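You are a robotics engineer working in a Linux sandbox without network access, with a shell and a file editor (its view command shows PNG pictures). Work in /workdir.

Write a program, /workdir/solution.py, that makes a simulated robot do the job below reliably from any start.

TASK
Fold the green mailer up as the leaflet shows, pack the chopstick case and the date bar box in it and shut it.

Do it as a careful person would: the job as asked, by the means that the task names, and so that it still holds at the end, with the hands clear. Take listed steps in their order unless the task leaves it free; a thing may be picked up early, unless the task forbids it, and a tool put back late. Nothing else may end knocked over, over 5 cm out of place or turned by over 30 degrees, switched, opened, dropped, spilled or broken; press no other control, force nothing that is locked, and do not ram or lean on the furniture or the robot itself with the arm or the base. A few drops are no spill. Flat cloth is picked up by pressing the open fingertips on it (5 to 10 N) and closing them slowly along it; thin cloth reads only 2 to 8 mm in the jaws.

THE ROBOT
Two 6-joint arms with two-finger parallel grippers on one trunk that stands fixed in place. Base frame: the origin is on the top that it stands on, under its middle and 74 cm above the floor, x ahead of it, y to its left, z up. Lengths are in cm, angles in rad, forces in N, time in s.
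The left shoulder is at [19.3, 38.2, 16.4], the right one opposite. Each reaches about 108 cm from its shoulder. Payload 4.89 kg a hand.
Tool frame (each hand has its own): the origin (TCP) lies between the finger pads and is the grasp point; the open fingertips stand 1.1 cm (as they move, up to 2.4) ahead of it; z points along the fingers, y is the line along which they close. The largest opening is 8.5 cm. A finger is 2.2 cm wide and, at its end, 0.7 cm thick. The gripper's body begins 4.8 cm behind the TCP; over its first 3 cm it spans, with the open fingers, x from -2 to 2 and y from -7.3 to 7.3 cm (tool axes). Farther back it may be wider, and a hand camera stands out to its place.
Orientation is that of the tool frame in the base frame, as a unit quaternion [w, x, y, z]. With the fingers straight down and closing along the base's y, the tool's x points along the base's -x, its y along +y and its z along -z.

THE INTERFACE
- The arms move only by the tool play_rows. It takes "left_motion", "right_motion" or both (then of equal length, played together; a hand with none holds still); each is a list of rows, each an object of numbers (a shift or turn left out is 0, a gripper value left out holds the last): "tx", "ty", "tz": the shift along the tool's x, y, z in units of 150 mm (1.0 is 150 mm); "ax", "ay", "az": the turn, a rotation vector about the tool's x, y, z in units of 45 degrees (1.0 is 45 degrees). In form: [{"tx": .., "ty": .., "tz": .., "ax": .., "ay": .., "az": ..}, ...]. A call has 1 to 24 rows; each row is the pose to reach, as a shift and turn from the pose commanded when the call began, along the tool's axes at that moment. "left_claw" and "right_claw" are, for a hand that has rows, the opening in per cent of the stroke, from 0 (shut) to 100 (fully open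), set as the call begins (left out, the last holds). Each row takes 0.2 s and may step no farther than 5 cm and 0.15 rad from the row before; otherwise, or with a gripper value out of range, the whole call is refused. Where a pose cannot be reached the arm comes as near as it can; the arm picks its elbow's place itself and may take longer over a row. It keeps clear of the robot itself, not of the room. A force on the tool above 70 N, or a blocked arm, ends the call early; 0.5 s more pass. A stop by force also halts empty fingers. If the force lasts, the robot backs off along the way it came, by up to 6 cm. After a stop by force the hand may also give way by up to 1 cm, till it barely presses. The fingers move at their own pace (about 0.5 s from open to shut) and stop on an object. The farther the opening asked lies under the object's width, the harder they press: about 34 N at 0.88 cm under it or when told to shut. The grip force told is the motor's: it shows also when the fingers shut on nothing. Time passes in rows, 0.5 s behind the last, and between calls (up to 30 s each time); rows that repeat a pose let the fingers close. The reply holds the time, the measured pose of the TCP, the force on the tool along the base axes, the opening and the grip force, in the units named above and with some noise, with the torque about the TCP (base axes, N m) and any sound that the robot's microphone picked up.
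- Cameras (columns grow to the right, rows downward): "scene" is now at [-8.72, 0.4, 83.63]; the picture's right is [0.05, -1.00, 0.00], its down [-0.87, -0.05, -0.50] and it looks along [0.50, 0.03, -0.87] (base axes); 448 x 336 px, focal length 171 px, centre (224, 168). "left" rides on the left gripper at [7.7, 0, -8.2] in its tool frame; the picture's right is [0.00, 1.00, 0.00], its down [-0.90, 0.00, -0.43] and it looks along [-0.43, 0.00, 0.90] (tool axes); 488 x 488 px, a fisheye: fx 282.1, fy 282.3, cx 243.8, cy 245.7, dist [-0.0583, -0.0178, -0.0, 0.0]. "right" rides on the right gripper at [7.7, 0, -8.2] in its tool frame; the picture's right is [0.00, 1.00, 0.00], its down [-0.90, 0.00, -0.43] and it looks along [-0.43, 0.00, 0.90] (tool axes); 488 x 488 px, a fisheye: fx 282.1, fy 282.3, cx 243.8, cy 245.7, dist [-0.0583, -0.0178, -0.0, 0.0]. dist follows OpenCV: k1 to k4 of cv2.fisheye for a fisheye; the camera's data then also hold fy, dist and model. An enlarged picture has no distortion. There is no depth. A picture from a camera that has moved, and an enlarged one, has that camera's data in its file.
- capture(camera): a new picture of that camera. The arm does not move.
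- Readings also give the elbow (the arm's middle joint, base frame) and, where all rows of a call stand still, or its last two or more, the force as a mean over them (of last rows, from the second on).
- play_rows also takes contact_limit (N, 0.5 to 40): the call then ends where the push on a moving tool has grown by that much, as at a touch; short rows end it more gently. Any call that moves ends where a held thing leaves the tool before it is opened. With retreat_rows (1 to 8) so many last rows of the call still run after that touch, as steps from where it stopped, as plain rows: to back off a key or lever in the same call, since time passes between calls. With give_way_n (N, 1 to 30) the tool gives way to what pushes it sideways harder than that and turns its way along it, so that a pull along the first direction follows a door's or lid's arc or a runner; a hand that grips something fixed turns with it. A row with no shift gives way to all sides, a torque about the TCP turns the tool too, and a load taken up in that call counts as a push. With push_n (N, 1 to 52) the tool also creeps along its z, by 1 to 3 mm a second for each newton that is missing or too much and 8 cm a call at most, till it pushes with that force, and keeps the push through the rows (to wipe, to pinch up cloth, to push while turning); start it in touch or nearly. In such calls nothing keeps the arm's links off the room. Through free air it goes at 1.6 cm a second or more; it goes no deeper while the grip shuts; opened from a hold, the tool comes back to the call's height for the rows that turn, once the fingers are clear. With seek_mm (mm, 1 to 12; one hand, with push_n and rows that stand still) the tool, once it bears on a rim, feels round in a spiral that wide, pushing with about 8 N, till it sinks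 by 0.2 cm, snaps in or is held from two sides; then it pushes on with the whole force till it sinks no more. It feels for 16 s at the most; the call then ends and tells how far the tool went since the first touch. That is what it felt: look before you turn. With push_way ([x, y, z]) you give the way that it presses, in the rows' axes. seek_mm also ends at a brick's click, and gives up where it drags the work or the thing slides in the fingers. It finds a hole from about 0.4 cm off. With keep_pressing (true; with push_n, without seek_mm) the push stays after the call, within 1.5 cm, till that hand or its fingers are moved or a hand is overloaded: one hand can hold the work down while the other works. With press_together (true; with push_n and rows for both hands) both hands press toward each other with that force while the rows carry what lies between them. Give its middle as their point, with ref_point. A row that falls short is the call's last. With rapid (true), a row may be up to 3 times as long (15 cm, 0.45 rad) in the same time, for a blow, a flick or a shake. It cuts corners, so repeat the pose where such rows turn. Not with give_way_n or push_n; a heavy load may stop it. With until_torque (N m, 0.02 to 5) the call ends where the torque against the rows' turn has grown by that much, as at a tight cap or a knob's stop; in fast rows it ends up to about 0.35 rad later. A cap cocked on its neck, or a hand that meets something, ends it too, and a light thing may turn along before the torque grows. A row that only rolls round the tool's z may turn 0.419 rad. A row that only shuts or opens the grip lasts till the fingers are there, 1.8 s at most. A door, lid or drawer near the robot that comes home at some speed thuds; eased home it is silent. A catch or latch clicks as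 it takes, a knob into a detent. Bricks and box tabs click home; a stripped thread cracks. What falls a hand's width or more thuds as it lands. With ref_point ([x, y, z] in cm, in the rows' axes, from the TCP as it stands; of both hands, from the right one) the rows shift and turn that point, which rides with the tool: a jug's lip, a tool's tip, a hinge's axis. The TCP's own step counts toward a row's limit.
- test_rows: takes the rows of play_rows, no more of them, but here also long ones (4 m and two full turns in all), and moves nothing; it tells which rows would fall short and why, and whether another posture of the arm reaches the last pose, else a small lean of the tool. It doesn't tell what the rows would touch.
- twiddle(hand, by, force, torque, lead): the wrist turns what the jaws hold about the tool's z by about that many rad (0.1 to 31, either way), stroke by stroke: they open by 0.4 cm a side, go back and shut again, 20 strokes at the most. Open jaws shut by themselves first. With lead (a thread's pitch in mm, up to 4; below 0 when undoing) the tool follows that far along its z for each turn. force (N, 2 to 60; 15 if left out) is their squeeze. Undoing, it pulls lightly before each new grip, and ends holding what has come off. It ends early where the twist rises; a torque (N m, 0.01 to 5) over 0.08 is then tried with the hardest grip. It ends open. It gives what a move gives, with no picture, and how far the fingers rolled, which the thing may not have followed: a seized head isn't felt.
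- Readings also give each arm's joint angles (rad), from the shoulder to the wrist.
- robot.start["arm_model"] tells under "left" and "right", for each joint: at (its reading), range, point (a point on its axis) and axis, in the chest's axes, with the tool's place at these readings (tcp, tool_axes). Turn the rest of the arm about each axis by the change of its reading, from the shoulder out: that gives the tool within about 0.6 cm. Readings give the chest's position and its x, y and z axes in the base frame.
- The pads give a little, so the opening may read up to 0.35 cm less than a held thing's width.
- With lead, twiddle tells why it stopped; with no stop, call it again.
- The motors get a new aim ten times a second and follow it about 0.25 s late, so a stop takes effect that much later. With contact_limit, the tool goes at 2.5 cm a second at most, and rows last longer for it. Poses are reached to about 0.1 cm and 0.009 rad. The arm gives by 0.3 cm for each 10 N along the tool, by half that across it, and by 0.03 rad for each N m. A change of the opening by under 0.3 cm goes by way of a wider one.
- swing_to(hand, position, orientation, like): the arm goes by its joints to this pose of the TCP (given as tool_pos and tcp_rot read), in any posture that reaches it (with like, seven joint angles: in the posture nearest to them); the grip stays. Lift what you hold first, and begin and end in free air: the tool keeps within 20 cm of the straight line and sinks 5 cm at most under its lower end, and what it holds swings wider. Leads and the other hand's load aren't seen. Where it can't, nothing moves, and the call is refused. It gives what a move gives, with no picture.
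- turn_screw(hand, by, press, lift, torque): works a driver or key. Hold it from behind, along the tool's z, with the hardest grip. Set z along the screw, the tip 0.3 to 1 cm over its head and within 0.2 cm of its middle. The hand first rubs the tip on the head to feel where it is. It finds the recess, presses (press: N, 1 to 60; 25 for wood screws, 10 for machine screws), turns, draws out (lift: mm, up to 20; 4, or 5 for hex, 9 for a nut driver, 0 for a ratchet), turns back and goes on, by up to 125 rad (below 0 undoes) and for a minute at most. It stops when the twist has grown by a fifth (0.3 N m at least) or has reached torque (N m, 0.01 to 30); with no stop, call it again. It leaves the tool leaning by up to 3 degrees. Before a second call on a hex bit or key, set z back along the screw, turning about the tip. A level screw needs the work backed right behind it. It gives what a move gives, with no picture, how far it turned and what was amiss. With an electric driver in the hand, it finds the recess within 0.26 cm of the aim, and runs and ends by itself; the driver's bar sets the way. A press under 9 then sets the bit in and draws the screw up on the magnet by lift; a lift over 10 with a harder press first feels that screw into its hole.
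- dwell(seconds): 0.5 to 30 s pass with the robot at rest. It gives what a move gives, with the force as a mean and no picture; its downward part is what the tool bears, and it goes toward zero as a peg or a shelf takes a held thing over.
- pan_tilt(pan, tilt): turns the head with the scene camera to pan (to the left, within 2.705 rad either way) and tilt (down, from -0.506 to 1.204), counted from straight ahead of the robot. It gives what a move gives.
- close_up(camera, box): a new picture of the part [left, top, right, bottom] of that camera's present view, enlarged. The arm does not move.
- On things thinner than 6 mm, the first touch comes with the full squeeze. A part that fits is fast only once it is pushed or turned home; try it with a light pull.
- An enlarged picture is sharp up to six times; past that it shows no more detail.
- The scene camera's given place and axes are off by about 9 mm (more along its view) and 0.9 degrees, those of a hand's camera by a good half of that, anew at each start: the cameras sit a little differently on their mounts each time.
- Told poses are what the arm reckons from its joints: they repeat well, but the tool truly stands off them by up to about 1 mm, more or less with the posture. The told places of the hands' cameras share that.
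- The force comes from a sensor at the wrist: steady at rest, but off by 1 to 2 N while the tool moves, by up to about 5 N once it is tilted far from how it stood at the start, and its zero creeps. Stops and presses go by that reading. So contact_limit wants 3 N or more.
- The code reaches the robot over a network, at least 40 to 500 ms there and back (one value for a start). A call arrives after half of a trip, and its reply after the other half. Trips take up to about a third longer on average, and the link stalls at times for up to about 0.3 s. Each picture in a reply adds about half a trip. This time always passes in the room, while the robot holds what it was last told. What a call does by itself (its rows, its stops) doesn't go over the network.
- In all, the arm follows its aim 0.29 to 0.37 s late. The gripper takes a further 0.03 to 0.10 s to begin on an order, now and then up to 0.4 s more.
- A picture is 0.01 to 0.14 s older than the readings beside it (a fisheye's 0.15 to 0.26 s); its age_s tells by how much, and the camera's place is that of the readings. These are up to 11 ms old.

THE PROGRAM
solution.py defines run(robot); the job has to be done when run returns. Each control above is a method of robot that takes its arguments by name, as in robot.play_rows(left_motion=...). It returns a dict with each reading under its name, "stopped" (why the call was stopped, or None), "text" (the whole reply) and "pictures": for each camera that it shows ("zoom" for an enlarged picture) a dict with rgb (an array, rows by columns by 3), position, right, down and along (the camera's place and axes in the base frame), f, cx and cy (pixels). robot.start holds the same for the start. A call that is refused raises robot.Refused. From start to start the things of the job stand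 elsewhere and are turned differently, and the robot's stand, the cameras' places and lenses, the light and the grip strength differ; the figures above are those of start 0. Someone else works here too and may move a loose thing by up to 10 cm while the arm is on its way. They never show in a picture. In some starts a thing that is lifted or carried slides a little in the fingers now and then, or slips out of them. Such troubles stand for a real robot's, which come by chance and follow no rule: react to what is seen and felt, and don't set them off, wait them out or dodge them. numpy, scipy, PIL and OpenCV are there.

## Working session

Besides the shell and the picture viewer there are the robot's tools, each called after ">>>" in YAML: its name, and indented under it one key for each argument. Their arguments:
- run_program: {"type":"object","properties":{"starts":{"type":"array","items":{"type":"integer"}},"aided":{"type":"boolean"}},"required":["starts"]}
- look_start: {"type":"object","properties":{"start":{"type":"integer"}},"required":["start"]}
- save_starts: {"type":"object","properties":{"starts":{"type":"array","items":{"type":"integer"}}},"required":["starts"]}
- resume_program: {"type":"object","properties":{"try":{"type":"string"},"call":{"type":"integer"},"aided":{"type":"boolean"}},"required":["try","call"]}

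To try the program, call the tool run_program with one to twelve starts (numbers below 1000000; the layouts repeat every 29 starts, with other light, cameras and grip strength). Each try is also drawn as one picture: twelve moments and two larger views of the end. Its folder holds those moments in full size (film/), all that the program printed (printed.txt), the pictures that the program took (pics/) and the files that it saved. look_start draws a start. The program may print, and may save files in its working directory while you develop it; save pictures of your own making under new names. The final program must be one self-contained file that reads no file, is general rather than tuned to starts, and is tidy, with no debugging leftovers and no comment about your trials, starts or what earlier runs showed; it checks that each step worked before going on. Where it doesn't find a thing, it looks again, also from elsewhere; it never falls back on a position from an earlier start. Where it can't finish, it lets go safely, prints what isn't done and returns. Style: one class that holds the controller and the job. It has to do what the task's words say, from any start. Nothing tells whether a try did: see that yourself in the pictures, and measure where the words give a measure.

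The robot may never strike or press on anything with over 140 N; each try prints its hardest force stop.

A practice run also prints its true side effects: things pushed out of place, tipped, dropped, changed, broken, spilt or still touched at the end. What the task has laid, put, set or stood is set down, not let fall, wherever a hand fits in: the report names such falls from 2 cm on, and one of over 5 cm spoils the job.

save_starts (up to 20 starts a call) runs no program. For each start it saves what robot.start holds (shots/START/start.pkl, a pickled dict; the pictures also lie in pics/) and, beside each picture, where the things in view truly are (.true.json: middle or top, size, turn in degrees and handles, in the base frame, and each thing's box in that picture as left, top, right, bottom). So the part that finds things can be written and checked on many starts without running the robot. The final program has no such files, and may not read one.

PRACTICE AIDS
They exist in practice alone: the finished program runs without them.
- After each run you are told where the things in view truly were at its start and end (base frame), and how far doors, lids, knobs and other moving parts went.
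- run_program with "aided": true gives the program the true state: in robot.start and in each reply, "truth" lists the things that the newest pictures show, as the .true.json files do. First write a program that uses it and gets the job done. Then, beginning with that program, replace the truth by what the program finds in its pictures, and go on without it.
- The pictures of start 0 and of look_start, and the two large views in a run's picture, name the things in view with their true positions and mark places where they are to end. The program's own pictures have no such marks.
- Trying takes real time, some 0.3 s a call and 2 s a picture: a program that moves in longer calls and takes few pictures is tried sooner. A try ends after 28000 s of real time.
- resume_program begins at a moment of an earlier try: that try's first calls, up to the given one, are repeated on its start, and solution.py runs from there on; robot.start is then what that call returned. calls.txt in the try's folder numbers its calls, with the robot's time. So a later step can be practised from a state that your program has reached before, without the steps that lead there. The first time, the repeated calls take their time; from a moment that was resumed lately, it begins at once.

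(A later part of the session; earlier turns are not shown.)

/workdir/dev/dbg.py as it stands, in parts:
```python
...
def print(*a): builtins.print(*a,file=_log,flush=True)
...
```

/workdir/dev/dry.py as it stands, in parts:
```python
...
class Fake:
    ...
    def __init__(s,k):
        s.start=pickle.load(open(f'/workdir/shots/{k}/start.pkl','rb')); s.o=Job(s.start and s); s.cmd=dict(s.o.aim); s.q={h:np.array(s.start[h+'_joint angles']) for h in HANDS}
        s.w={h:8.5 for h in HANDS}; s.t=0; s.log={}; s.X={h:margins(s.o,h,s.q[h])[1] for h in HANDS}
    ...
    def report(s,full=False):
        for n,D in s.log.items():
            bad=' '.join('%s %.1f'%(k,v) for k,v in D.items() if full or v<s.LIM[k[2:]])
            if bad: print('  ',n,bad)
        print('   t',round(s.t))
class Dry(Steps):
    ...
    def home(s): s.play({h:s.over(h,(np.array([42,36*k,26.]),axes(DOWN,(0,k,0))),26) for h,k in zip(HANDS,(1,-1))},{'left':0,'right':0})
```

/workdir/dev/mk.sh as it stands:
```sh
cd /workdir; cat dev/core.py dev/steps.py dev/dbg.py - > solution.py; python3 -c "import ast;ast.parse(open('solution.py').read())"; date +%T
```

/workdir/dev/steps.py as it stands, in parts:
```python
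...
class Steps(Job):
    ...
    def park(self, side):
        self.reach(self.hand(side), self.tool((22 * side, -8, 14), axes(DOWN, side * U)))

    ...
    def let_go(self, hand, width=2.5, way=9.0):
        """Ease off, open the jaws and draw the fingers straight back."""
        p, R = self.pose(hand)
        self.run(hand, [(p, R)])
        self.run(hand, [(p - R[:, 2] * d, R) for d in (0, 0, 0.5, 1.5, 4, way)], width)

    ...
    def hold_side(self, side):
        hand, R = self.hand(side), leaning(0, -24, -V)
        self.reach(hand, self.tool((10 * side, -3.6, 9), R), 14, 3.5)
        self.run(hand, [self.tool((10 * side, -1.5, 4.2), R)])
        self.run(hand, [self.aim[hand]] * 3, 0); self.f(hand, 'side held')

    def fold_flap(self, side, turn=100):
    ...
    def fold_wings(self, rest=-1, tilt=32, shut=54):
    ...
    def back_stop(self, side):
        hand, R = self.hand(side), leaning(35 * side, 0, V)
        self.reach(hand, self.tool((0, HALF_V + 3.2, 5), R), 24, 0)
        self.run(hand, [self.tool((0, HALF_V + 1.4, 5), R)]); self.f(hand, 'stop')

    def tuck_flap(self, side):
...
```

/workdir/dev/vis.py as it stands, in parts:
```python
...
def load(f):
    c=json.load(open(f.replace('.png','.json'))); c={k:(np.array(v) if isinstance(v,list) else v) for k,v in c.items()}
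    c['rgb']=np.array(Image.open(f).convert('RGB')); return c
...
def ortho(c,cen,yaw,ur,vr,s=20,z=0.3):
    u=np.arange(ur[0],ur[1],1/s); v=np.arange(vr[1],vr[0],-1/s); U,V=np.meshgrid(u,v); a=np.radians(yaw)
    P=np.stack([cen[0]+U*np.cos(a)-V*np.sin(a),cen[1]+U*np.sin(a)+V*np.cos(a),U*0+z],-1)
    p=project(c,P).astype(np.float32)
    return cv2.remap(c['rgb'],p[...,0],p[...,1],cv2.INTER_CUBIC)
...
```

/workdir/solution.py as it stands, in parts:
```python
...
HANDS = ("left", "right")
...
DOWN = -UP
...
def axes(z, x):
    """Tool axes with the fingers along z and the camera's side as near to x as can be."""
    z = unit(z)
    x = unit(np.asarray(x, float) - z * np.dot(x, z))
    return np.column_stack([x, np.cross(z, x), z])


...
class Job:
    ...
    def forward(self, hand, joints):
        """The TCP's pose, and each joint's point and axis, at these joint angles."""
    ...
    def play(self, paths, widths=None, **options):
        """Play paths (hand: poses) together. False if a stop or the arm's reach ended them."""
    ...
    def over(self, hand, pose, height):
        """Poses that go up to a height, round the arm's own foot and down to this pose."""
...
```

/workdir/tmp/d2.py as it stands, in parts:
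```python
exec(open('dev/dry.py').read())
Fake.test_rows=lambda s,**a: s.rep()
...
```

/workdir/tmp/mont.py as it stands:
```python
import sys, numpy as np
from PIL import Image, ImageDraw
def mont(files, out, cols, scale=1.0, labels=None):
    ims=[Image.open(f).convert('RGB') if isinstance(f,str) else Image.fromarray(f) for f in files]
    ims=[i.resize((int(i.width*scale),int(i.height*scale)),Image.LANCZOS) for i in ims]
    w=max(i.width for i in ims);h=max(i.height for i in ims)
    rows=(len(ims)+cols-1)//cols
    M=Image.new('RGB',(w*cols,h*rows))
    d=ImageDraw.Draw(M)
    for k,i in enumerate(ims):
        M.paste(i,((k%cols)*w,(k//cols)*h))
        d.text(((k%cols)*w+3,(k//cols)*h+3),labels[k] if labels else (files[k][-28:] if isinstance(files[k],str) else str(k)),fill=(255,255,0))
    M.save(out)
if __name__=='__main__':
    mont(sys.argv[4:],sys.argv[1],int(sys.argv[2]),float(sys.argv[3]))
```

```bash
cd /workdir; ls shots/3 shots/3/pics; python3 tmp/mont.py tmp/m.png 5 0.72 $(for k in $(seq 0 28); do echo shots/$k/pics/000_scene.png; done); python3 - <<'E'
import json
for k in range(29):
    T=json.load(open(f'/workdir/shots/{k}/pics/000_scene.true.json'))
    if k==3: print(json.dumps(T)[:1500])
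E
```

```text
shots/3:
pics
start.pkl

shots/3/pics:
000_left.json
000_left.png
000_left.true.json
000_right.json
000_right.png
000_right.true.json
000_scene.json
000_scene.png
000_scene.true.json
{"time_s": 0.0, "things": [{"name": "green mailer", "centre": [18.8, -2.7, 0.2], "size": [20.6, 12.8, 0.3], "yaw": 117.0, "tilt": 0, "foot_top_z": [0.0, 0.3], "box": [191, 146, 250, 197]}, {"name": "chopstick case", "centre": [22.5, -37.9, 1.0], "size": [14.0, 3.4, 1.9], "yaw": 79.0, "tilt": 0, "foot_top_z": [0.0, 1.9], "box": [286, 147, 320, 156]}, {"name": "green mailer inside", "top": [18.4, -2.9, 0.3], "size": [16.2, 10.1], "yaw": 117.0}, {"name": "date bar box", "centre": [15.7, 28.4, 1.0], "size": [10.5, 4.6, 2.0], "yaw": -5.0, "tilt": 0, "foot_top_z": [0.0, 2.0], "box": [136, 172, 151, 199]}, {"name": "green mailer left inner wall", "centre": [28.1, -21.5, 0.2], "handles": [[29.3, -23.8, 0.2]], "moves": "turns", "axis": [-0.89, -0.45, 0.0], "pivot": [26.7, -18.6, 0.2], "now": 0.0, "shut_open": [90.0, 0.0], "box": [248, 132, 276, 160]}, {"name": "green mailer left front ear", "centre": [33.1, -9.9, 0.2], "handles": [[33.8, -12.2, 0.2]], "moves": "turns", "axis": [-0.89, -0.45, 0.0], "pivot": [32.0, -7.3, 0.2], "now": -0.0, "shut_open": [90.0, 0.0], "box": [224, 131, 243, 146]}, {"name": "green mailer front wall", "centre": [27.5, 1.6, 0.2], "moves": "turns", "axis": [0.45, -0.89, 0.0], "pivot": [24.5, 0.1, 0.2], "now": 0.0, "shut_open": [90.0, 0.0], "box": [184, 135, 232, 170]}, {"name": "green mailer left wall top", "centre": [26.5, -18.3, 0.2], "moves": "turns", "axis": [-0.89, -0.45, 0.0], "pivot": [26.4, -18.0, 0.2], "now": 0.0, "shut_open": [90.0, 0.0], "box": [247
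```

View /workdir/tmp/m.png

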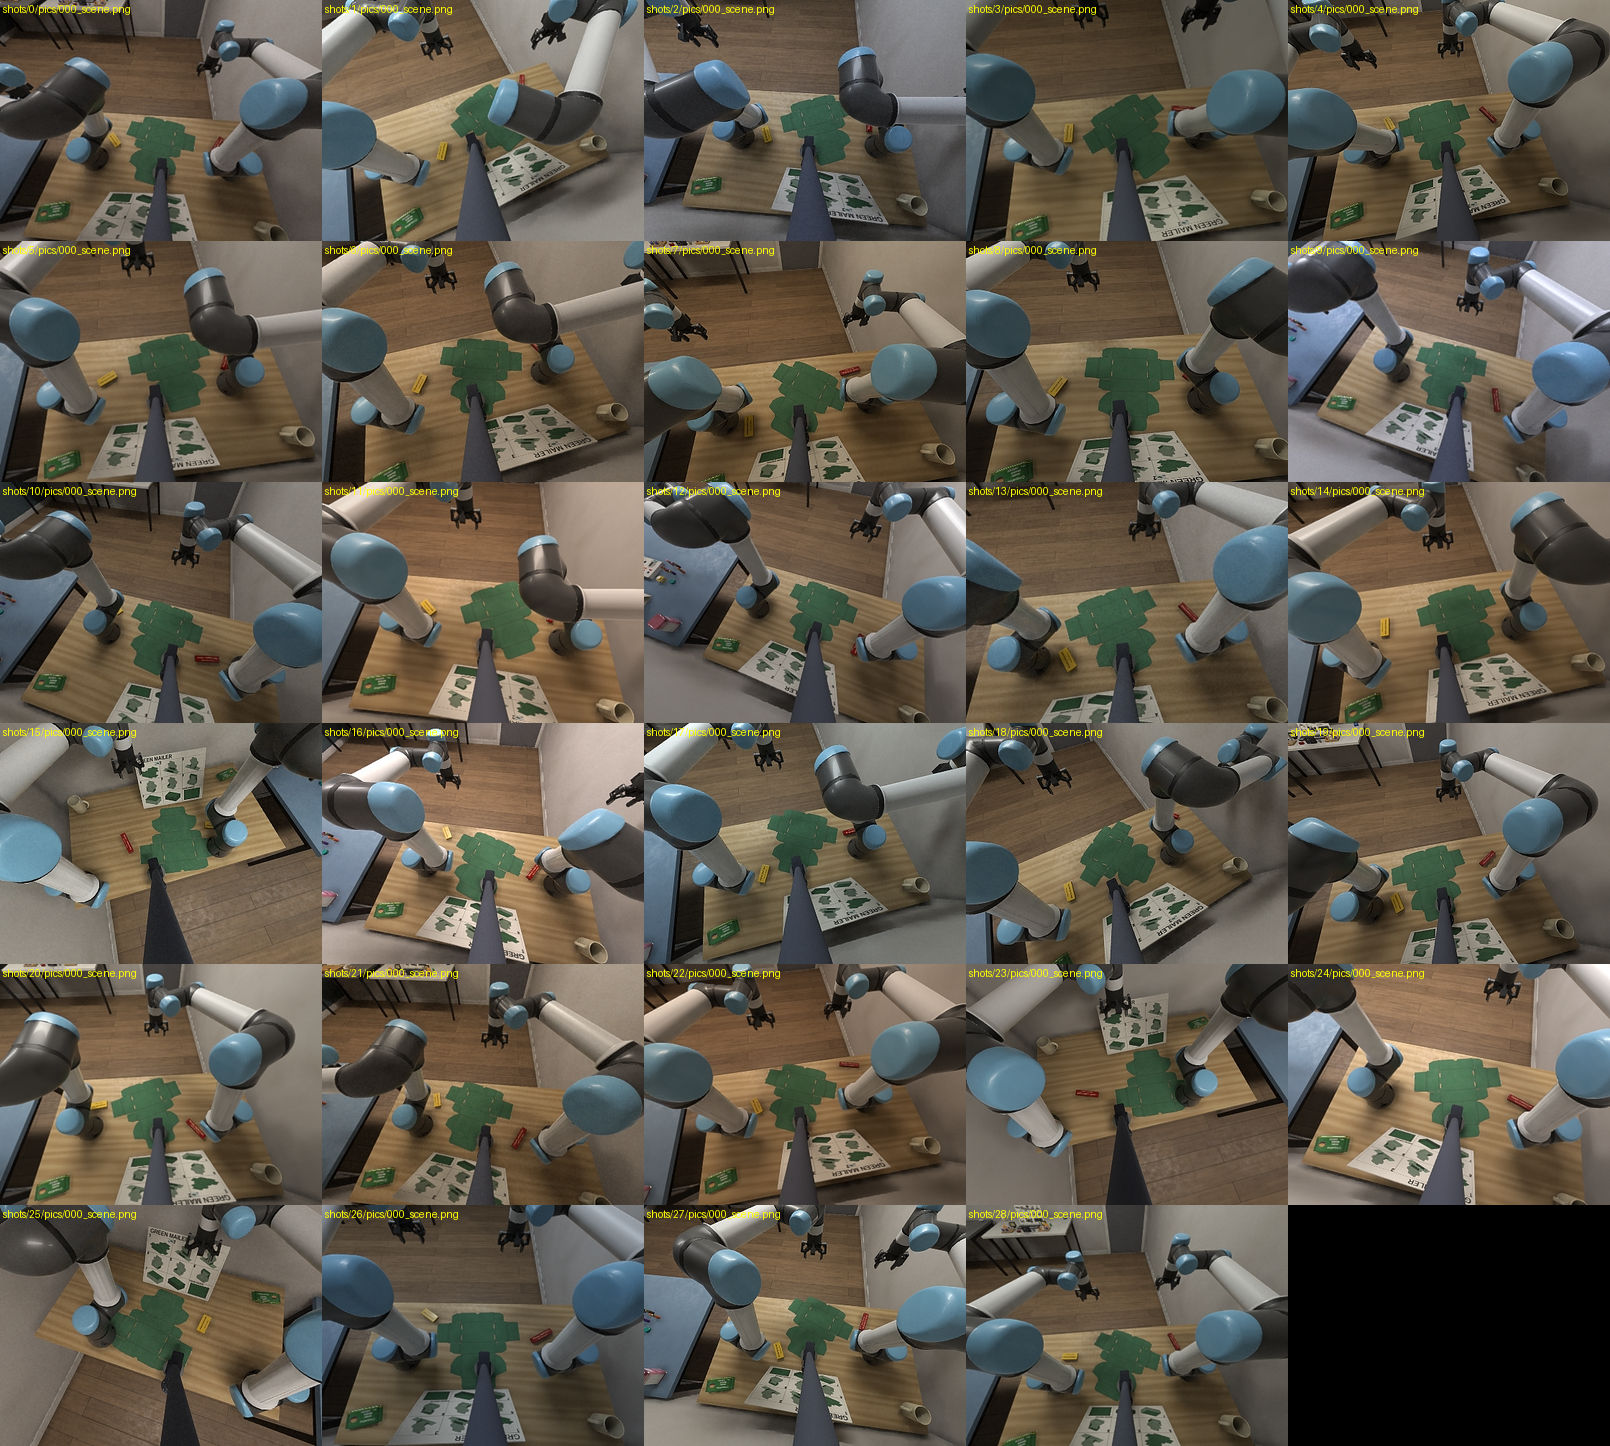

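```bash
cd /workdir; cat dev/col.py | head -12; cat > tmp/d4.py <<'E'
exec(open('dev/dry.py').read())
def main(b):
    b.place=np.array([X,0,np.pi/2])
    b.home(); b.park(1); b.park(-1)
    b.hold_side(1); b.fold_flap(-1); b.let_go('left',3.5); b.park(1); b.park(-1)
    b.fold_wings(); b.park(-1); b.back_stop(1); b.tuck_flap(-1)
for X in (30,32,35):
    r=Fake(0); b=Dry(r); main(b); print(X); r.report()
E
python3 tmp/d4.py 2>&1 | tail -40
```

```text
import numpy as np, cv2
exec(open('/workdir/dev/core.py').read()); exec(open('/workdir/dev/steps.py').read())
def T(axis,pt,deg):
    R=spin(axis,np.radians(deg)); M=np.eye(4); M[:3,:3]=R; p=np.array([*pt,0.15]); M[:3,3]=p-R@p; return M
def panels(fw=0,bw=0,lid=0,flap=0,fe=(0,0),be=(0,0),ow=(0,0),wt=(0,0),iw=(0,0),wing=(0,0)):
    rect=lambda a,b,c,d:[(a,c),(b,c),(b,d),(a,d)]
    P={'base':(np.eye(4),rect(-10.33,10.33,-6.4,6.4))}
    F=T((-1,0,0),(0,-6.4),fw); B=T((1,0,0),(0,6.4),bw); L=B@T((1,0,0),(0,13.1),lid); K=L@T((1,0,0),(0,25.6),flap)
    P['fw']=(F,rect(-10,10,-13.1,-6.4)); P['bw']=(B,rect(-10,10,6.4,13.1)); P['lid']=(L,rect(-9.2,9.2,13.1,25.6))
    P['flap']=(K,[(-8.8,25.6),(8.8,25.6),(8.8,30),(8.1,31.1),(7,31.7),(-7,31.7),(-8.1,31.1),(-8.8,30)])
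    for k,s in enumerate((-1,1)):
        n='-+'[k]; ax=(0,-s,0); m=lambda L,e=1:[(s*a,e*b) for a,b in L]
30
   0:home l.y -71.0
   6:fold_wings l.elx -26.6 l.x -74.0 r.elx -26.6 r.x -74.0
   7:park r.x -74.0
   8:back_stop l.x -74.0
   9:tuck_flap r.other 10.8
   t 101
32
   0:home l.y -71.0
   6:fold_wings l.elx -24.3 l.x -75.9 r.elx -24.4 r.x -75.9
   7:park r.x -75.9
   8:back_stop l.x -75.9
   9:tuck_flap r.other 10.8
   t 101
35
   0:home l.y -71.0
   3:fold_flap r.x -62.9
   6:fold_wings l.elx -20.8 l.x -78.7 r.elx -20.8 r.x -78.7
   7:park r.x -78.7
   8:back_stop l.x -78.8
   9:tuck_flap r.other 10.8
   t 101
```

```bash
cd /workdir; cat > tmp/e11.py <<'E'
import sys; sys.path.insert(0,'dev'); sys.path.insert(0,'tmp')
from vis import *; from mont import mont
ims=[];L=[]
OUT=np.array([(10,-13.1),(15.95,-12.5),(24.3,-6.2),(24.3,6.2)]); OUT=np.vstack([OUT,OUT*[-1,1]])
for k in range(29):
    c=load(f'shots/{k}/pics/000_scene.png'); T={t['name']:t for t in json.load(open(f'shots/{k}/pics/000_scene.true.json'))['things']}
    m=T['green mailer']; a=np.radians(m['yaw']); mx=(m['centre'][0]+OUT[:,0]*np.cos(a)-OUT[:,1]*np.sin(a)).max()
    im=ortho(c,(0,0),-90,(-60,60),(-15,60),s=2.6,z=0).copy()
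    for x,col in ((mx,(255,0,0)),(36,(0,0,255)),(46,(0,0,255))):
        y=int((60-x)*2.6); im[y,:40]=col; im[y,-40:]=col
    ims.append(im); L.append('%d mx %.0f'%(k,mx))
mont(ims,'tmp/m.png',5,1.0,L)
E
python3 tmp/e11.py
```

```text
(no output)
```

View /workdir/tmp/m.png

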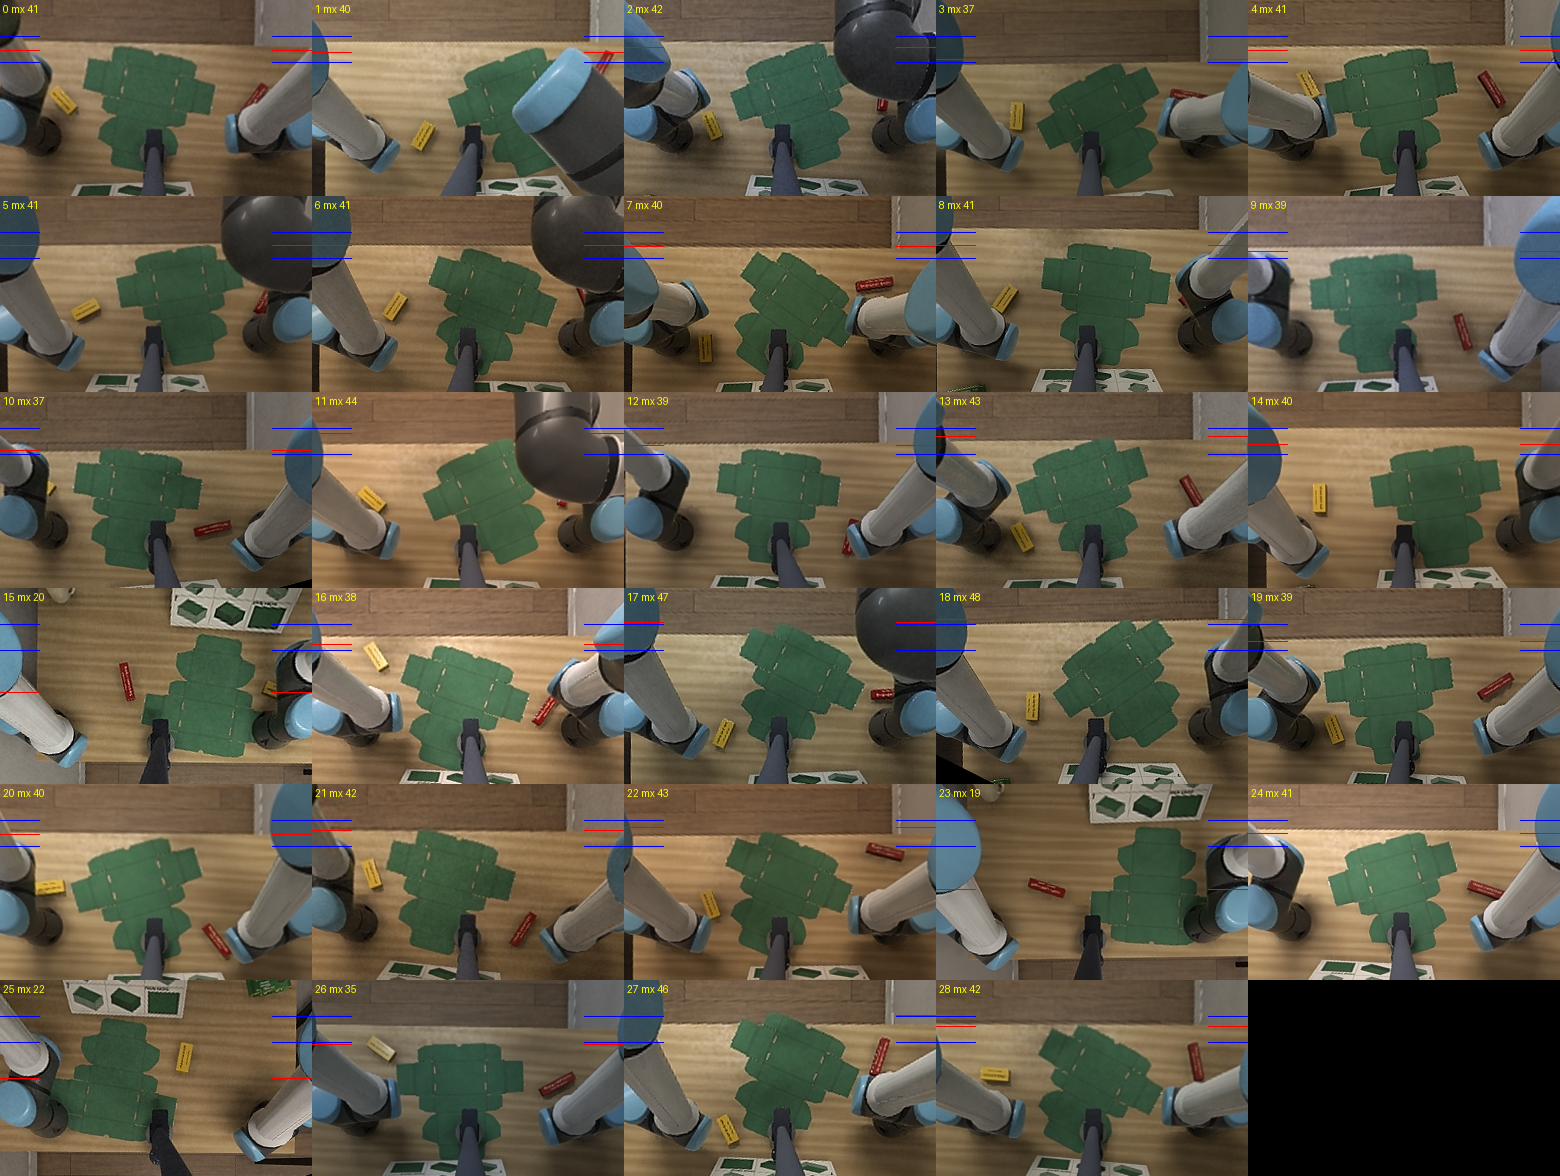

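```bash
cd /workdir; cat runs/004_start15/pics/001_scene.json; echo; cat runs/004_start15/pics/003_zoom.json; echo; cat runs/005_start0/pics/002_right.json; echo; grep -n "close_up\|pan_tilt" runs/004_start15/solution.py | head -4 | cut -c1-200
cat > tmp/d5.py <<'E'
exec(open('dev/dry.py').read())
def survey(b):
    for x,y,d in ((36,13,-U),(30,11,V),(26,14,U)):
        b.play({h:b.over(h,(np.array([x,y*k,22.]),axes(DOWN,d*[1,k,1])),22) for h,k in zip(HANDS,(1,-1))})
        print(x,[b.forward(h,b.reply[h+'_joint angles'])[2][3].round() for h in HANDS])
def main(b):
    b.home(); survey(b); b.home()
r=Fake(0); b=Dry(r); main(b); r.report()
E
python3 tmp/d5.py
```

```text
{"position": [-10.47, -1.62, 82.42], "right": [-0.281, -0.9597, 0.0], "down": [-0.9058, 0.2652, -0.3305], "along": [0.3172, -0.0929, -0.9438], "f": 189.6, "cx": 224.0, "cy": 168.0, "age_s": 0.079}
{"position": [-10.47, -1.62, 82.42], "right": [-0.281, -0.9597, 0.0], "down": [-0.9058, 0.2652, -0.3305], "along": [0.3172, -0.0929, -0.9438], "f": 1415.8, "cx": 272.5, "cy": 955.7, "age_s": 0.089}
{"position": [27.32, -4.98, 36.21], "right": [0.0006, 1.0, -0.0003], "down": [0.9025, -0.0004, 0.4308], "along": [0.4308, -0.0005, -0.9025], "f": 282.1, "cx": 243.8, "cy": 245.7, "fy": 282.3, "dist": [-0.0583, -0.0178, -0.0, 0.0], "model": "fisheye", "age_s": 0.201}
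5:    r=robot.close_up(camera='scene',box=[185,30,295,120])
6:    r=robot.close_up(camera='scene',box=[190,40,245,85])
7:    r=robot.close_up(camera='scene',box=[235,35,290,80])
8:    r=robot.close_up(camera='scene',box=[190,75,245,120])
36 [array([-1., 45., 58.]), array([ -1., -45.,  58.])]
30 [array([-3., 47., 58.]), array([ -3., -47.,  58.])]
26 [array([-8., 50., 56.]), array([ -8., -50.,  56.])]
   0:home l.y -71.0
   t 16
```

```bash
cd /workdir; bash dev/mk.sh <<'E'
def main(b,robot):
    D={'truth':robot.start.get('truth')}
    b.home()
    robot.pan_tilt(pan=0.0,tilt=1.15)
    def scene(tag,zoom=True):
        r=robot.capture(camera='scene'); c=r['pictures']['scene']; D[tag+'scene']=c; D[tag+'truth']=r.get('truth')
        if not zoom: return
        P=np.array([[x,y,0] for x in (-5,48) for y in (-36,36)])-c['position']; z=P@c['along']
        u=c['f']*(P@c['right'])/z+c['cx']; v=c['f']*(P@c['down'])/z+c['cy']
        D[tag+'zoom']=robot.close_up(camera='scene',box=[int(u.min()),int(v.min()),int(u.max()),int(v.max())])['pictures']['zoom']
    scene('home')
    b.play({h:b.over(h,(np.array([40,38*k,22.]),axes((-0.5,0,-0.87),-U)),22) for h,k in zip(HANDS,(1,-1))})
    for h in HANDS: D['item'+h]=robot.capture(camera=h)['pictures'][h]
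    for i,(x,y,d) in enumerate(((36,13,-U),(30,11,V),(26,14,U))):
        b.play({h:b.over(h,(np.array([x,y*k,22.]),axes(DOWN,d*[1,k,1])),22) for h,k in zip(HANDS,(1,-1))})
        for h in HANDS: D['%s%d'%(h,i)]=robot.capture(camera=h)['pictures'][h]
    scene('in',False)
    pickle.dump(D,open('data.pkl','wb'))
E
```

```text
17:41:00
```

>>> run_program:
  starts: [0,1,3,7,9,11,12,15,18,23,25,26]
  aided: true

```text
start 0: the program ran to its end; ended at 18 s after 17 calls; force stops 0; side effects: none; picture: runs/037_start0/film.png
truly, at the start (base frame, cm): green mailer middle [25.3, 2.1, 0.2], turned 79.0 degrees; chopstick case middle [20.5, -36.6, 1.0], turned 145.0 degrees; green mailer inside top [24.9, 2.2, 0.3], turned 79.0 degrees; date bar box middle [19.1, 33.5, 1.0], turned 45.0 degrees; green mailer left front ear middle [32.4, -12.4, 0.2], turned to -0.0 degrees (shut 90.0, open 0.0); green mailer front wall middle [34.9, 0.3, 0.2], turned to 0.0 degrees (shut 90.0, open 0.0)
truly, at the end (base frame, cm): green mailer middle [25.3, 2.1, 0.2], turned 79.0 degrees; chopstick case middle [20.5, -36.6, 1.0], turned 145.0 degrees; green mailer inside top [24.9, 2.2, 0.3], turned 79.0 degrees; date bar box middle [19.1, 33.5, 1.0], turned 45.0 degrees; green mailer right outer wall middle [27.9, 15.5, 0.2], turned to 0.0 degrees (shut 90.0, open 0.0); green mailer left wall top middle [22.1, -15.0, 0.2], turned to 0.0 degrees (shut 90.0, open 0.0); green mailer left outer wall middle [22.8, -11.4, 0.2], turned to 0.0 degrees (shut 90.0, open 0.0); green mailer right wall top middle [28.6, 19.2, 0.2], turned to 0.0 degrees (shut 90.0, open 0.0); green mailer left inner wall middle [21.4, -18.6, 0.2], turned to 0.0 degrees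 (shut 90.0, open 0.0); green mailer left front ear middle [32.4, -12.4, 0.2], turned to -0.0 degrees (shut 90.0, open 0.0); green mailer right back ear middle [18.3, 16.5, 0.2], turned to 0.0 degrees (shut 90.0, open 0.0); green mailer right inner wall middle [29.2, 22.7, 0.2], turned to 0.0 degrees (shut 90.0, open 0.0); green mailer right front ear middle [37.2, 12.9, 0.2], turned to -0.0 degrees (shut 90.0, open 0.0); green mailer left back ear middle [13.5, -8.8, 0.2], turned to 0.0 degrees (shut 90.0, open 0.0); green mailer back wall middle [15.7, 3.9, 0.2], turned to -0.0 degrees (shut 90.0, open 0.0); green mailer front wall middle [34.9, 0.3, 0.2], turned to 0.0 degrees (shut 90.0, open 0.0)
truly, parts that move: green mailer left front ear turns from 90 (shut) to 0 (open) degrees: -0 at the start, -0 to -0 on the way, -0 at the end; green mailer front wall turns from 90 (shut) to 0 (open) degrees: 0 at the start, 0 to 0 on the way, 0 at the end; green mailer right inner wall turns from 90 (shut) to 0 (open) degrees: 0 at the start, 0 to 0 on the way, 0 at the end; green mailer right wall top turns from 90 (shut) to 0 (open) degrees: 0 at the start, 0 to 0 on the way, 0 at the end; green mailer right front ear turns from 90 (shut) to 0 (open) degrees: -0 at the start, -0 to -0 on the way, -0 at the end; green mailer right outer wall turns from 90 (shut) to 0 (open) degrees: 0 at the start, 0 to 0 on the way, 0 at the end; green mailer left inner wall turns from 90 (shut) to 0 (open) degrees: 0 at the start, 0 to 0 on the way, 0 at the end; green mailer left wall top turns from 90 (shut) to 0 (open) degrees: 0 at the start, 0 to 0 on the way, 0 at the end

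start 1: the program ran to its end; ended at 19 s after 17 calls; force stops 0; side effects: none; picture: runs/037_start1/film.png
truly, at the start (base frame, cm): green mailer middle [22.7, -14.8, 0.2], turned 110.0 degrees; chopstick case middle [30.6, -46.6, 1.0], turned 152.0 degrees; green mailer inside top [22.3, -14.9, 0.3], turned 110.0 degrees; date bar box middle [5.6, 18.8, 1.0], turned 151.0 degrees; green mailer front wall middle [31.8, -11.5, 0.2], turned to 0.0 degrees (shut 90.0, open 0.0); green mailer left inner wall middle [29.8, -34.5, 0.2], turned to 0.0 degrees (shut 90.0, open 0.0); green mailer right front ear middle [27.4, 0.6, 0.2], turned to -0.0 degrees (shut 90.0, open 0.0); green mailer left wall top middle [28.6, -31.1, 0.2], turned to 0.0 degrees (shut 90.0, open 0.0); green mailer left outer wall middle [27.4, -27.7, 0.2], turned to 0.0 degrees (shut 90.0, open 0.0); green mailer left front ear middle [36.1, -23.6, 0.2], turned to -0.0 degrees (shut 90.0, open 0.0); green mailer left back ear middle [18.0, -30.2, 0.2], turned to 0.0 degrees (shut 90.0, open 0.0); green mailer right outer wall middle [18.0, -1.9, 0.2], turned to 0.0 degrees (shut 90.0, open 0.0); green mailer right wall top middle [16.8, 1.6, 0.2], turned to 0.0 degrees (shut 90.0, open 0.0); green mailer left lid wing middle [8.4, -32.4, 0.2], turned to 0.0 degrees (shut 90.0, open 0.0); green mailer right inner wall middle [15.5, 5.0, 0.2], turned to 0.0 degrees (shut 90.0, open 0.0)
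truly, at the end (base frame, cm): green mailer middle [22.7, -14.8, 0.2], turned 110.0 degrees; chopstick case middle [30.6, -46.6, 1.0], turned 152.0 degrees; green mailer inside top [22.3, -14.9, 0.3], turned 110.0 degrees; date bar box middle [5.6, 18.8, 1.0], turned 151.0 degrees; green mailer front wall middle [31.8, -11.5, 0.2], turned to 0.0 degrees (shut 90.0, open 0.0); green mailer back wall middle [13.5, -18.1, 0.2], turned to -0.0 degrees (shut 90.0, open 0.0); green mailer right front ear middle [27.4, 0.6, 0.2], turned to -0.0 degrees (shut 90.0, open 0.0); green mailer left outer wall middle [27.4, -27.7, 0.2], turned to 0.0 degrees (shut 90.0, open 0.0); green mailer right inner wall middle [15.5, 5.0, 0.2], turned to 0.0 degrees (shut 90.0, open 0.0); green mailer left front ear middle [36.1, -23.6, 0.2], turned to -0.0 degrees (shut 90.0, open 0.0); green mailer right outer wall middle [18.0, -1.9, 0.2], turned to 0.0 degrees (shut 90.0, open 0.0); green mailer right wall top middle [16.8, 1.6, 0.2], turned to 0.0 degrees (shut 90.0, open 0.0); green mailer left wall top middle [28.6, -31.1, 0.2], turned to 0.0 degrees (shut 90.0, open 0.0); green mailer left back ear middle [18.0, -30.2, 0.2], turned to 0.0 degrees (shut 90.0, open 0.0); green mailer right back ear middle [9.3, -6.0, 0.2], turned to 0.0 degrees (shut 90.0, open 0.0); green mailer left inner wall middle [29.8, -34.5, 0.2], turned to 0.0 degrees (shut 90.0, open 0.0)
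truly, parts that move: green mailer front wall turns from 90 (shut) to 0 (open) degrees: 0 at the start, 0 to 0 on the way, 0 at the end; green mailer left inner wall turns from 90 (shut) to 0 (open) degrees: 0 at the start, 0 to 0 on the way, 0 at the end; green mailer right front ear turns from 90 (shut) to 0 (open) degrees: -0 at the start, -0 to -0 on the way, -0 at the end; green mailer left wall top turns from 90 (shut) to 0 (open) degrees: 0 at the start, 0 to 0 on the way, 0 at the end; green mailer left outer wall turns from 90 (shut) to 0 (open) degrees: 0 at the start, 0 to 0 on the way, 0 at the end; green mailer left front ear turns from 90 (shut) to 0 (open) degrees: -0 at the start, -0 to -0 on the way, -0 at the end; green mailer left back ear turns from 90 (shut) to 0 (open) degrees: 0 at the start, 0 to 0 on the way, 0 at the end; green mailer right outer wall turns from 90 (shut) to 0 (open) degrees: 0 at the start, 0 to 0 on the way, 0 at the end

start 3: the program ran to its end; ended at 17 s after 17 calls; force stops 0; side effects: none; picture: runs/037_start3/film.png
truly, at the start (base frame, cm): green mailer middle [18.8, -2.7, 0.2], turned 117.0 degrees; chopstick case middle [22.5, -37.9, 1.0], turned 79.0 degrees; green mailer inside top [18.4, -2.9, 0.3], turned 117.0 degrees; date bar box middle [15.7, 28.4, 1.0], turned -5.0 degrees; green mailer left inner wall middle [28.1, -21.5, 0.2], turned to 0.0 degrees (shut 90.0, open 0.0); green mailer left front ear middle [33.1, -9.9, 0.2], turned to -0.0 degrees (shut 90.0, open 0.0); green mailer front wall middle [27.5, 1.6, 0.2], turned to 0.0 degrees (shut 90.0, open 0.0); green mailer left wall top middle [26.5, -18.3, 0.2], turned to 0.0 degrees (shut 90.0, open 0.0)
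truly, at the end (base frame, cm): green mailer middle [18.8, -2.7, 0.2], turned 117.0 degrees; chopstick case middle [22.5, -37.9, 1.0], turned 79.0 degrees; green mailer inside top [18.4, -2.9, 0.3], turned 117.0 degrees; date bar box middle [15.7, 28.4, 1.0], turned -5.0 degrees; green mailer left outer wall middle [24.9, -15.0, 0.2], turned to 0.0 degrees (shut 90.0, open 0.0); green mailer left wall top middle [26.5, -18.3, 0.2], turned to 0.0 degrees (shut 90.0, open 0.0); green mailer right front ear middle [21.6, 13.1, 0.2], turned to -0.0 degrees (shut 90.0, open 0.0); green mailer left inner wall middle [28.1, -21.5, 0.2], turned to 0.0 degrees (shut 90.0, open 0.0); green mailer left front ear middle [33.1, -9.9, 0.2], turned to -0.0 degrees (shut 90.0, open 0.0); green mailer left back ear middle [15.9, -18.5, 0.2], turned to 0.0 degrees (shut 90.0, open 0.0); green mailer front wall middle [27.5, 1.6, 0.2], turned to 0.0 degrees (shut 90.0, open 0.0); green mailer right outer wall middle [12.7, 9.5, 0.2], turned to 0.0 degrees (shut 90.0, open 0.0); green mailer right wall top middle [11.0, 12.8, 0.2], turned to 0.0 degrees (shut 90.0, open 0.0); green mailer right inner wall middle [9.4, 16.1, 0.2], turned to 0.0 degrees (shut 90.0, open 0.0); green mailer back wall middle [10.0, -7.1, 0.2], turned to -0.0 degrees (shut 90.0, open 0.0); green mailer left lid wing middle [6.6, -21.9, 0.2], turned to 0.0 degrees (shut 90.0, open 0.0)
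truly, parts that move: green mailer left inner wall turns from 90 (shut) to 0 (open) degrees: 0 at the start, 0 to 0 on the way, 0 at the end; green mailer left front ear turns from 90 (shut) to 0 (open) degrees: -0 at the start, -0 to -0 on the way, -0 at the end; green mailer front wall turns from 90 (shut) to 0 (open) degrees: 0 at the start, 0 to 0 on the way, 0 at the end; green mailer left wall top turns from 90 (shut) to 0 (open) degrees: 0 at the start, 0 to 0 on the way, 0 at the end; green mailer left outer wall turns from 90 (shut) to 0 (open) degrees: 0 at the start, 0 to 0 on the way, 0 at the end; green mailer right front ear turns from 90 (shut) to 0 (open) degrees: -0 at the start, -0 to -0 on the way, -0 at the end; green mailer left back ear turns from 90 (shut) to 0 (open) degrees: 0 at the start, 0 to 0 on the way, 0 at the end; green mailer left lid wing turns from 90 (shut) to 0 (open) degrees: 0 at the start, 0 to 0 on the way, 0 at the end

start 7: the program ran to its end; ended at 18 s after 17 calls; force stops 0; side effects: none; picture: runs/037_start7/film.png
truly, at the start (base frame, cm): green mailer middle [21.1, -7.8, 0.2], turned 55.0 degrees; chopstick case middle [27.0, -36.6, 1.0], turned 98.0 degrees; green mailer inside top [20.8, -7.6, 0.3], turned 55.0 degrees; date bar box middle [1.8, 28.1, 1.0], turned 3.0 degrees; green mailer left front ear middle [21.6, -23.9, 0.2], turned to -0.0 degrees (shut 90.0, open 0.0); green mailer front wall middle [29.1, -13.4, 0.2], turned to 0.0 degrees (shut 90.0, open 0.0); green mailer right front ear middle [36.3, -2.8, 0.2], turned to -0.0 degrees (shut 90.0, open 0.0); green mailer left outer wall middle [13.2, -19.1, 0.2], turned to 0.0 degrees (shut 90.0, open 0.0)
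truly, at the end (base frame, cm): green mailer middle [21.1, -7.8, 0.2], turned 55.0 degrees; chopstick case middle [27.0, -36.6, 1.0], turned 98.0 degrees; green mailer inside top [20.8, -7.6, 0.3], turned 55.0 degrees; date bar box middle [1.8, 28.1, 1.0], turned 3.0 degrees; green mailer front wall middle [29.1, -13.4, 0.2], turned to 0.0 degrees (shut 90.0, open 0.0); green mailer right back ear middle [20.5, 8.2, 0.2], turned to 0.0 degrees (shut 90.0, open 0.0); green mailer right inner wall middle [33.1, 9.4, 0.2], turned to 0.0 degrees (shut 90.0, open 0.0); green mailer right wall top middle [31.0, 6.4, 0.2], turned to 0.0 degrees (shut 90.0, open 0.0); green mailer right outer wall middle [28.9, 3.4, 0.2], turned to 0.0 degrees (shut 90.0, open 0.0); green mailer left front ear middle [21.6, -23.9, 0.2], turned to -0.0 degrees (shut 90.0, open 0.0); green mailer left outer wall middle [13.2, -19.1, 0.2], turned to 0.0 degrees (shut 90.0, open 0.0); green mailer right lid wing middle [11.8, 12.9, 0.2], turned to 0.0 degrees (shut 90.0, open 0.0); green mailer right front ear middle [36.3, -2.8, 0.2], turned to -0.0 degrees (shut 90.0, open 0.0); green mailer left wall top middle [11.1, -22.1, 0.2], turned to 0.0 degrees (shut 90.0, open 0.0); green mailer back wall middle [13.1, -2.3, 0.2], turned to -0.0 degrees (shut 90.0, open 0.0); green mailer left back ear middle [5.8, -12.9, 0.2], turned to 0.0 degrees (shut 90.0, open 0.0)
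truly, parts that move: green mailer left front ear turns from 90 (shut) to 0 (open) degrees: -0 at the start, -0 to -0 on the way, -0 at the end; green mailer front wall turns from 90 (shut) to 0 (open) degrees: 0 at the start, 0 to 0 on the way, 0 at the end; green mailer right front ear turns from 90 (shut) to 0 (open) degrees: -0 at the start, -0 to -0 on the way, -0 at the end; green mailer left outer wall turns from 90 (shut) to 0 (open) degrees: 0 at the start, 0 to 0 on the way, 0 at the end; green mailer right inner wall turns from 90 (shut) to 0 (open) degrees: 0 at the start, 0 to 0 on the way, 0 at the end; green mailer right wall top turns from 90 (shut) to 0 (open) degrees: 0 at the start, 0 to 0 on the way, 0 at the end; green mailer left wall top turns from 90 (shut) to 0 (open) degrees: 0 at the start, 0 to 0 on the way, 0 at the end; green mailer left inner wall turns from 90 (shut) to 0 (open) degrees: 0 at the start, 0 to 0 on the way, 0 at the end

start 9: the program ran to its end; ended at 19 s after 17 calls; force stops 0; side effects: none; picture: runs/037_start9/film.png
truly, at the start (base frame, cm): green mailer middle [24.8, 11.2, 0.2], turned 94.0 degrees; chopstick case middle [8.2, -22.8, 1.0], turned -163.0 degrees; green mailer inside top [24.4, 11.2, 0.3], turned 94.0 degrees; date bar box middle [26.0, 46.2, 1.0], turned 144.0 degrees; green mailer front wall middle [34.5, 11.9, 0.2], turned to 0.0 degrees (shut 90.0, open 0.0); green mailer left front ear middle [35.4, -0.9, 0.2], turned to -0.0 degrees (shut 90.0, open 0.0); green mailer right front ear middle [33.5, 24.8, 0.2], turned to -0.0 degrees (shut 90.0, open 0.0); green mailer left outer wall middle [25.9, -2.5, 0.2], turned to 0.0 degrees (shut 90.0, open 0.0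); green mailer left wall top middle [26.2, -6.1, 0.2], turned to 0.0 degrees (shut 90.0, open 0.0); green mailer left inner wall middle [26.4, -9.8, 0.2], turned to 0.0 degrees (shut 90.0, open 0.0); green mailer right outer wall middle [23.8, 24.9, 0.2], turned to 0.0 degrees (shut 90.0, open 0.0); green mailer right wall top middle [23.5, 28.5, 0.2], turned to 0.0 degrees (shut 90.0, open 0.0); green mailer back wall middle [15.1, 10.5, 0.2], turned to -0.0 degrees (shut 90.0, open 0.0); green mailer left back ear middle [16.2, -2.4, 0.2], turned to 0.0 degrees (shut 90.0, open 0.0); green mailer right inner wall middle [23.3, 32.1, 0.2], turned to 0.0 degrees (shut 90.0, open 0.0); orange lipstick middle [15.0, 127.0, 3.2], turned 90.0 degrees
truly, at the end (base frame, cm): green mailer middle [24.8, 11.2, 0.2], turned 94.0 degrees; chopstick case middle [8.2, -22.8, 1.0], turned -163.0 degrees; green mailer inside top [24.4, 11.2, 0.3], turned 94.0 degrees; date bar box middle [26.0, 46.2, 1.0], turned 144.0 degrees; green mailer left inner wall middle [26.4, -9.8, 0.2], turned to 0.0 degrees (shut 90.0, open 0.0); green mailer left wall top middle [26.2, -6.1, 0.2], turned to 0.0 degrees (shut 90.0, open 0.0); green mailer front wall middle [34.5, 11.9, 0.2], turned to 0.0 degrees (shut 90.0, open 0.0); green mailer right outer wall middle [23.8, 24.9, 0.2], turned to 0.0 degrees (shut 90.0, open 0.0); green mailer left outer wall middle [25.9, -2.5, 0.2], turned to 0.0 degrees (shut 90.0, open 0.0); green mailer back wall middle [15.1, 10.5, 0.2], turned to -0.0 degrees (shut 90.0, open 0.0); green mailer right front ear middle [33.5, 24.8, 0.2], turned to -0.0 degrees (shut 90.0, open 0.0); green mailer right wall top middle [23.5, 28.5, 0.2], turned to 0.0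 degrees (shut 90.0, open 0.0); green mailer right back ear middle [14.3, 23.3, 0.2], turned to 0.0 degrees (shut 90.0, open 0.0); green mailer left back ear middle [16.2, -2.4, 0.2], turned to 0.0 degrees (shut 90.0, open 0.0); green mailer left front ear middle [35.4, -0.9, 0.2], turned to -0.0 degrees (shut 90.0, open 0.0); green mailer right inner wall middle [23.3, 32.1, 0.2], turned to 0.0 degrees (shut 90.0, open 0.0)
truly, parts that move: green mailer front wall turns from 90 (shut) to 0 (open) degrees: 0 at the start, 0 to 0 on the way, 0 at the end; green mailer left front ear turns from 90 (shut) to 0 (open) degrees: -0 at the start, -0 to -0 on the way, -0 at the end; green mailer right front ear turns from 90 (shut) to 0 (open) degrees: -0 at the start, -0 to -0 on the way, -0 at the end; green mailer left outer wall turns from 90 (shut) to 0 (open) degrees: 0 at the start, 0 to 0 on the way, 0 at the end; green mailer left wall top turns from 90 (shut) to 0 (open) degrees: 0 at the start, 0 to 0 on the way, 0 at the end; green mailer left inner wall turns from 90 (shut) to 0 (open) degrees: 0 at the start, 0 to 0 on the way, 0 at the end; green mailer right outer wall turns from 90 (shut) to 0 (open) degrees: 0 at the start, 0 to 0 on the way, 0 at the end; green mailer right wall top turns from 90 (shut) to 0 (open) degrees: 0 at the start, 0 to 0 on the way, 0 at the end

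start 11: the program ran to its end; ended at 19 s after 17 calls; force stops 0; side effects: none; picture: runs/037_start11/film.png
truly, at the start (base frame, cm): green mailer middle [26.2, -7.1, 0.2], turned 113.0 degrees; chopstick case middle [23.6, -37.5, 1.0], turned 165.0 degrees; green mailer inside top [25.9, -7.3, 0.3], turned 113.0 degrees; date bar box middle [19.5, 36.1, 1.0], turned -131.0 degrees; green mailer right front ear middle [29.9, 8.5, 0.2], turned to -0.0 degrees (shut 90.0, open 0.0); green mailer front wall middle [35.2, -3.2, 0.2], turned to 0.0 degrees (shut 90.0, open 0.0); green mailer left front ear middle [40.2, -15.1, 0.2], turned to -0.0 degrees (shut 90.0, open 0.0)
truly, at the end (base frame, cm): green mailer middle [26.2, -7.1, 0.2], turned 113.0 degrees; chopstick case middle [23.6, -37.5, 1.0], turned 165.0 degrees; green mailer inside top [25.9, -7.3, 0.3], turned 113.0 degrees; date bar box middle [19.5, 36.1, 1.0], turned -131.0 degrees; green mailer right front ear middle [29.9, 8.5, 0.2], turned to -0.0 degrees (shut 90.0, open 0.0); green mailer left outer wall middle [31.7, -19.7, 0.2], turned to 0.0 degrees (shut 90.0, open 0.0); green mailer right inner wall middle [17.9, 12.2, 0.2], turned to 0.0 degrees (shut 90.0, open 0.0); green mailer right wall top middle [19.3, 8.8, 0.2], turned to 0.0 degrees (shut 90.0, open 0.0); green mailer back wall middle [17.3, -11.0, 0.2], turned to -0.0 degrees (shut 90.0, open 0.0); green mailer left back ear middle [22.5, -22.8, 0.2], turned to 0.0 degrees (shut 90.0, open 0.0); green mailer right outer wall middle [20.8, 5.5, 0.2], turned to 0.0 degrees (shut 90.0, open 0.0); green mailer left wall top middle [33.2, -23.1, 0.2], turned to 0.0 degrees (shut 90.0, open 0.0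); green mailer front wall middle [35.2, -3.2, 0.2], turned to 0.0 degrees (shut 90.0, open 0.0); green mailer left front ear middle [40.2, -15.1, 0.2], turned to -0.0 degrees (shut 90.0, open 0.0); green mailer left inner wall middle [34.6, -26.4, 0.2], turned to 0.0 degrees (shut 90.0, open 0.0); green mailer left lid wing middle [13.1, -25.6, 0.2], turned to 0.0 degrees (shut 90.0, open 0.0)
truly, parts that move: green mailer right front ear turns from 90 (shut) to 0 (open) degrees: -0 at the start, -0 to -0 on the way, -0 at the end; green mailer front wall turns from 90 (shut) to 0 (open) degrees: 0 at the start, 0 to 0 on the way, 0 at the end; green mailer left front ear turns from 90 (shut) to 0 (open) degrees: -0 at the start, -0 to -0 on the way, -0 at the end; green mailer left inner wall turns from 90 (shut) to 0 (open) degrees: 0 at the start, 0 to 0 on the way, 0 at the end; green mailer left wall top turns from 90 (shut) to 0 (open) degrees: 0 at the start, 0 to 0 on the way, 0 at the end; green mailer left outer wall turns from 90 (shut) to 0 (open) degrees: 0 at the start, 0 to 0 on the way, 0 at the end; green mailer left back ear turns from 90 (shut) to 0 (open) degrees: 0 at the start, 0 to 0 on the way, 0 at the end; green mailer left lid wing turns from 90 (shut) to 0 (open) degrees: 0 at the start, 0 to 0 on the way, 0 at the end

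start 12: the program ran to its end; ended at 18 s after 17 calls; force stops 0; side effects: none; picture: runs/037_start12/film.png
truly, at the start (base frame, cm): green mailer middle [24.9, 0.6, 0.2], turned 83.0 degrees; chopstick case middle [3.7, -27.5, 1.0], turned 166.0 degrees; green mailer inside top [24.5, 0.7, 0.3], turned 83.0 degrees; date bar box middle [28.9, 41.9, 1.0], turned 20.0 degrees; green mailer front wall middle [34.5, -0.6, 0.2], turned to 0.0 degrees (shut 90.0, open 0.0); green mailer left front ear middle [32.8, -13.3, 0.2], turned to -0.0 degrees (shut 90.0, open 0.0); orange lipstick middle [15.0, 112.0, 3.2], turned 90.0 degrees; green mailer right front ear middle [36.0, 12.2, 0.2], turned to -0.0 degrees (shut 90.0, open 0.0)
truly, at the end (base frame, cm): green mailer middle [24.9, 0.6, 0.2], turned 83.0 degrees; chopstick case middle [3.7, -27.5, 1.0], turned 166.0 degrees; green mailer inside top [24.5, 0.7, 0.3], turned 83.0 degrees; date bar box middle [28.9, 41.9, 1.0], turned 20.0 degrees; green mailer right outer wall middle [26.5, 14.2, 0.2], turned to 0.0 degrees (shut 90.0, open 0.0); green mailer left outer wall middle [23.2, -13.0, 0.2], turned to 0.0 degrees (shut 90.0, open 0.0); green mailer right wall top middle [27.0, 17.9, 0.2], turned to 0.0 degrees (shut 90.0, open 0.0); green mailer left wall top middle [22.7, -16.6, 0.2], turned to 0.0 degrees (shut 90.0, open 0.0); green mailer left front ear middle [32.8, -13.3, 0.2], turned to -0.0 degrees (shut 90.0, open 0.0); green mailer left inner wall middle [22.3, -20.2, 0.2], turned to 0.0 degrees (shut 90.0, open 0.0); green mailer right inner wall middle [27.4, 21.5, 0.2], turned to 0.0 degrees (shut 90.0, open 0.0); green mailer right back ear middle [16.9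, 14.6, 0.2], turned to 0.0 degrees (shut 90.0, open 0.0); green mailer right front ear middle [36.0, 12.2, 0.2], turned to -0.0 degrees (shut 90.0, open 0.0); green mailer left back ear middle [13.7, -11.0, 0.2], turned to 0.0 degrees (shut 90.0, open 0.0); green mailer front wall middle [34.5, -0.6, 0.2], turned to 0.0 degrees (shut 90.0, open 0.0); green mailer back wall middle [15.2, 1.8, 0.2], turned to -0.0 degrees (shut 90.0, open 0.0)
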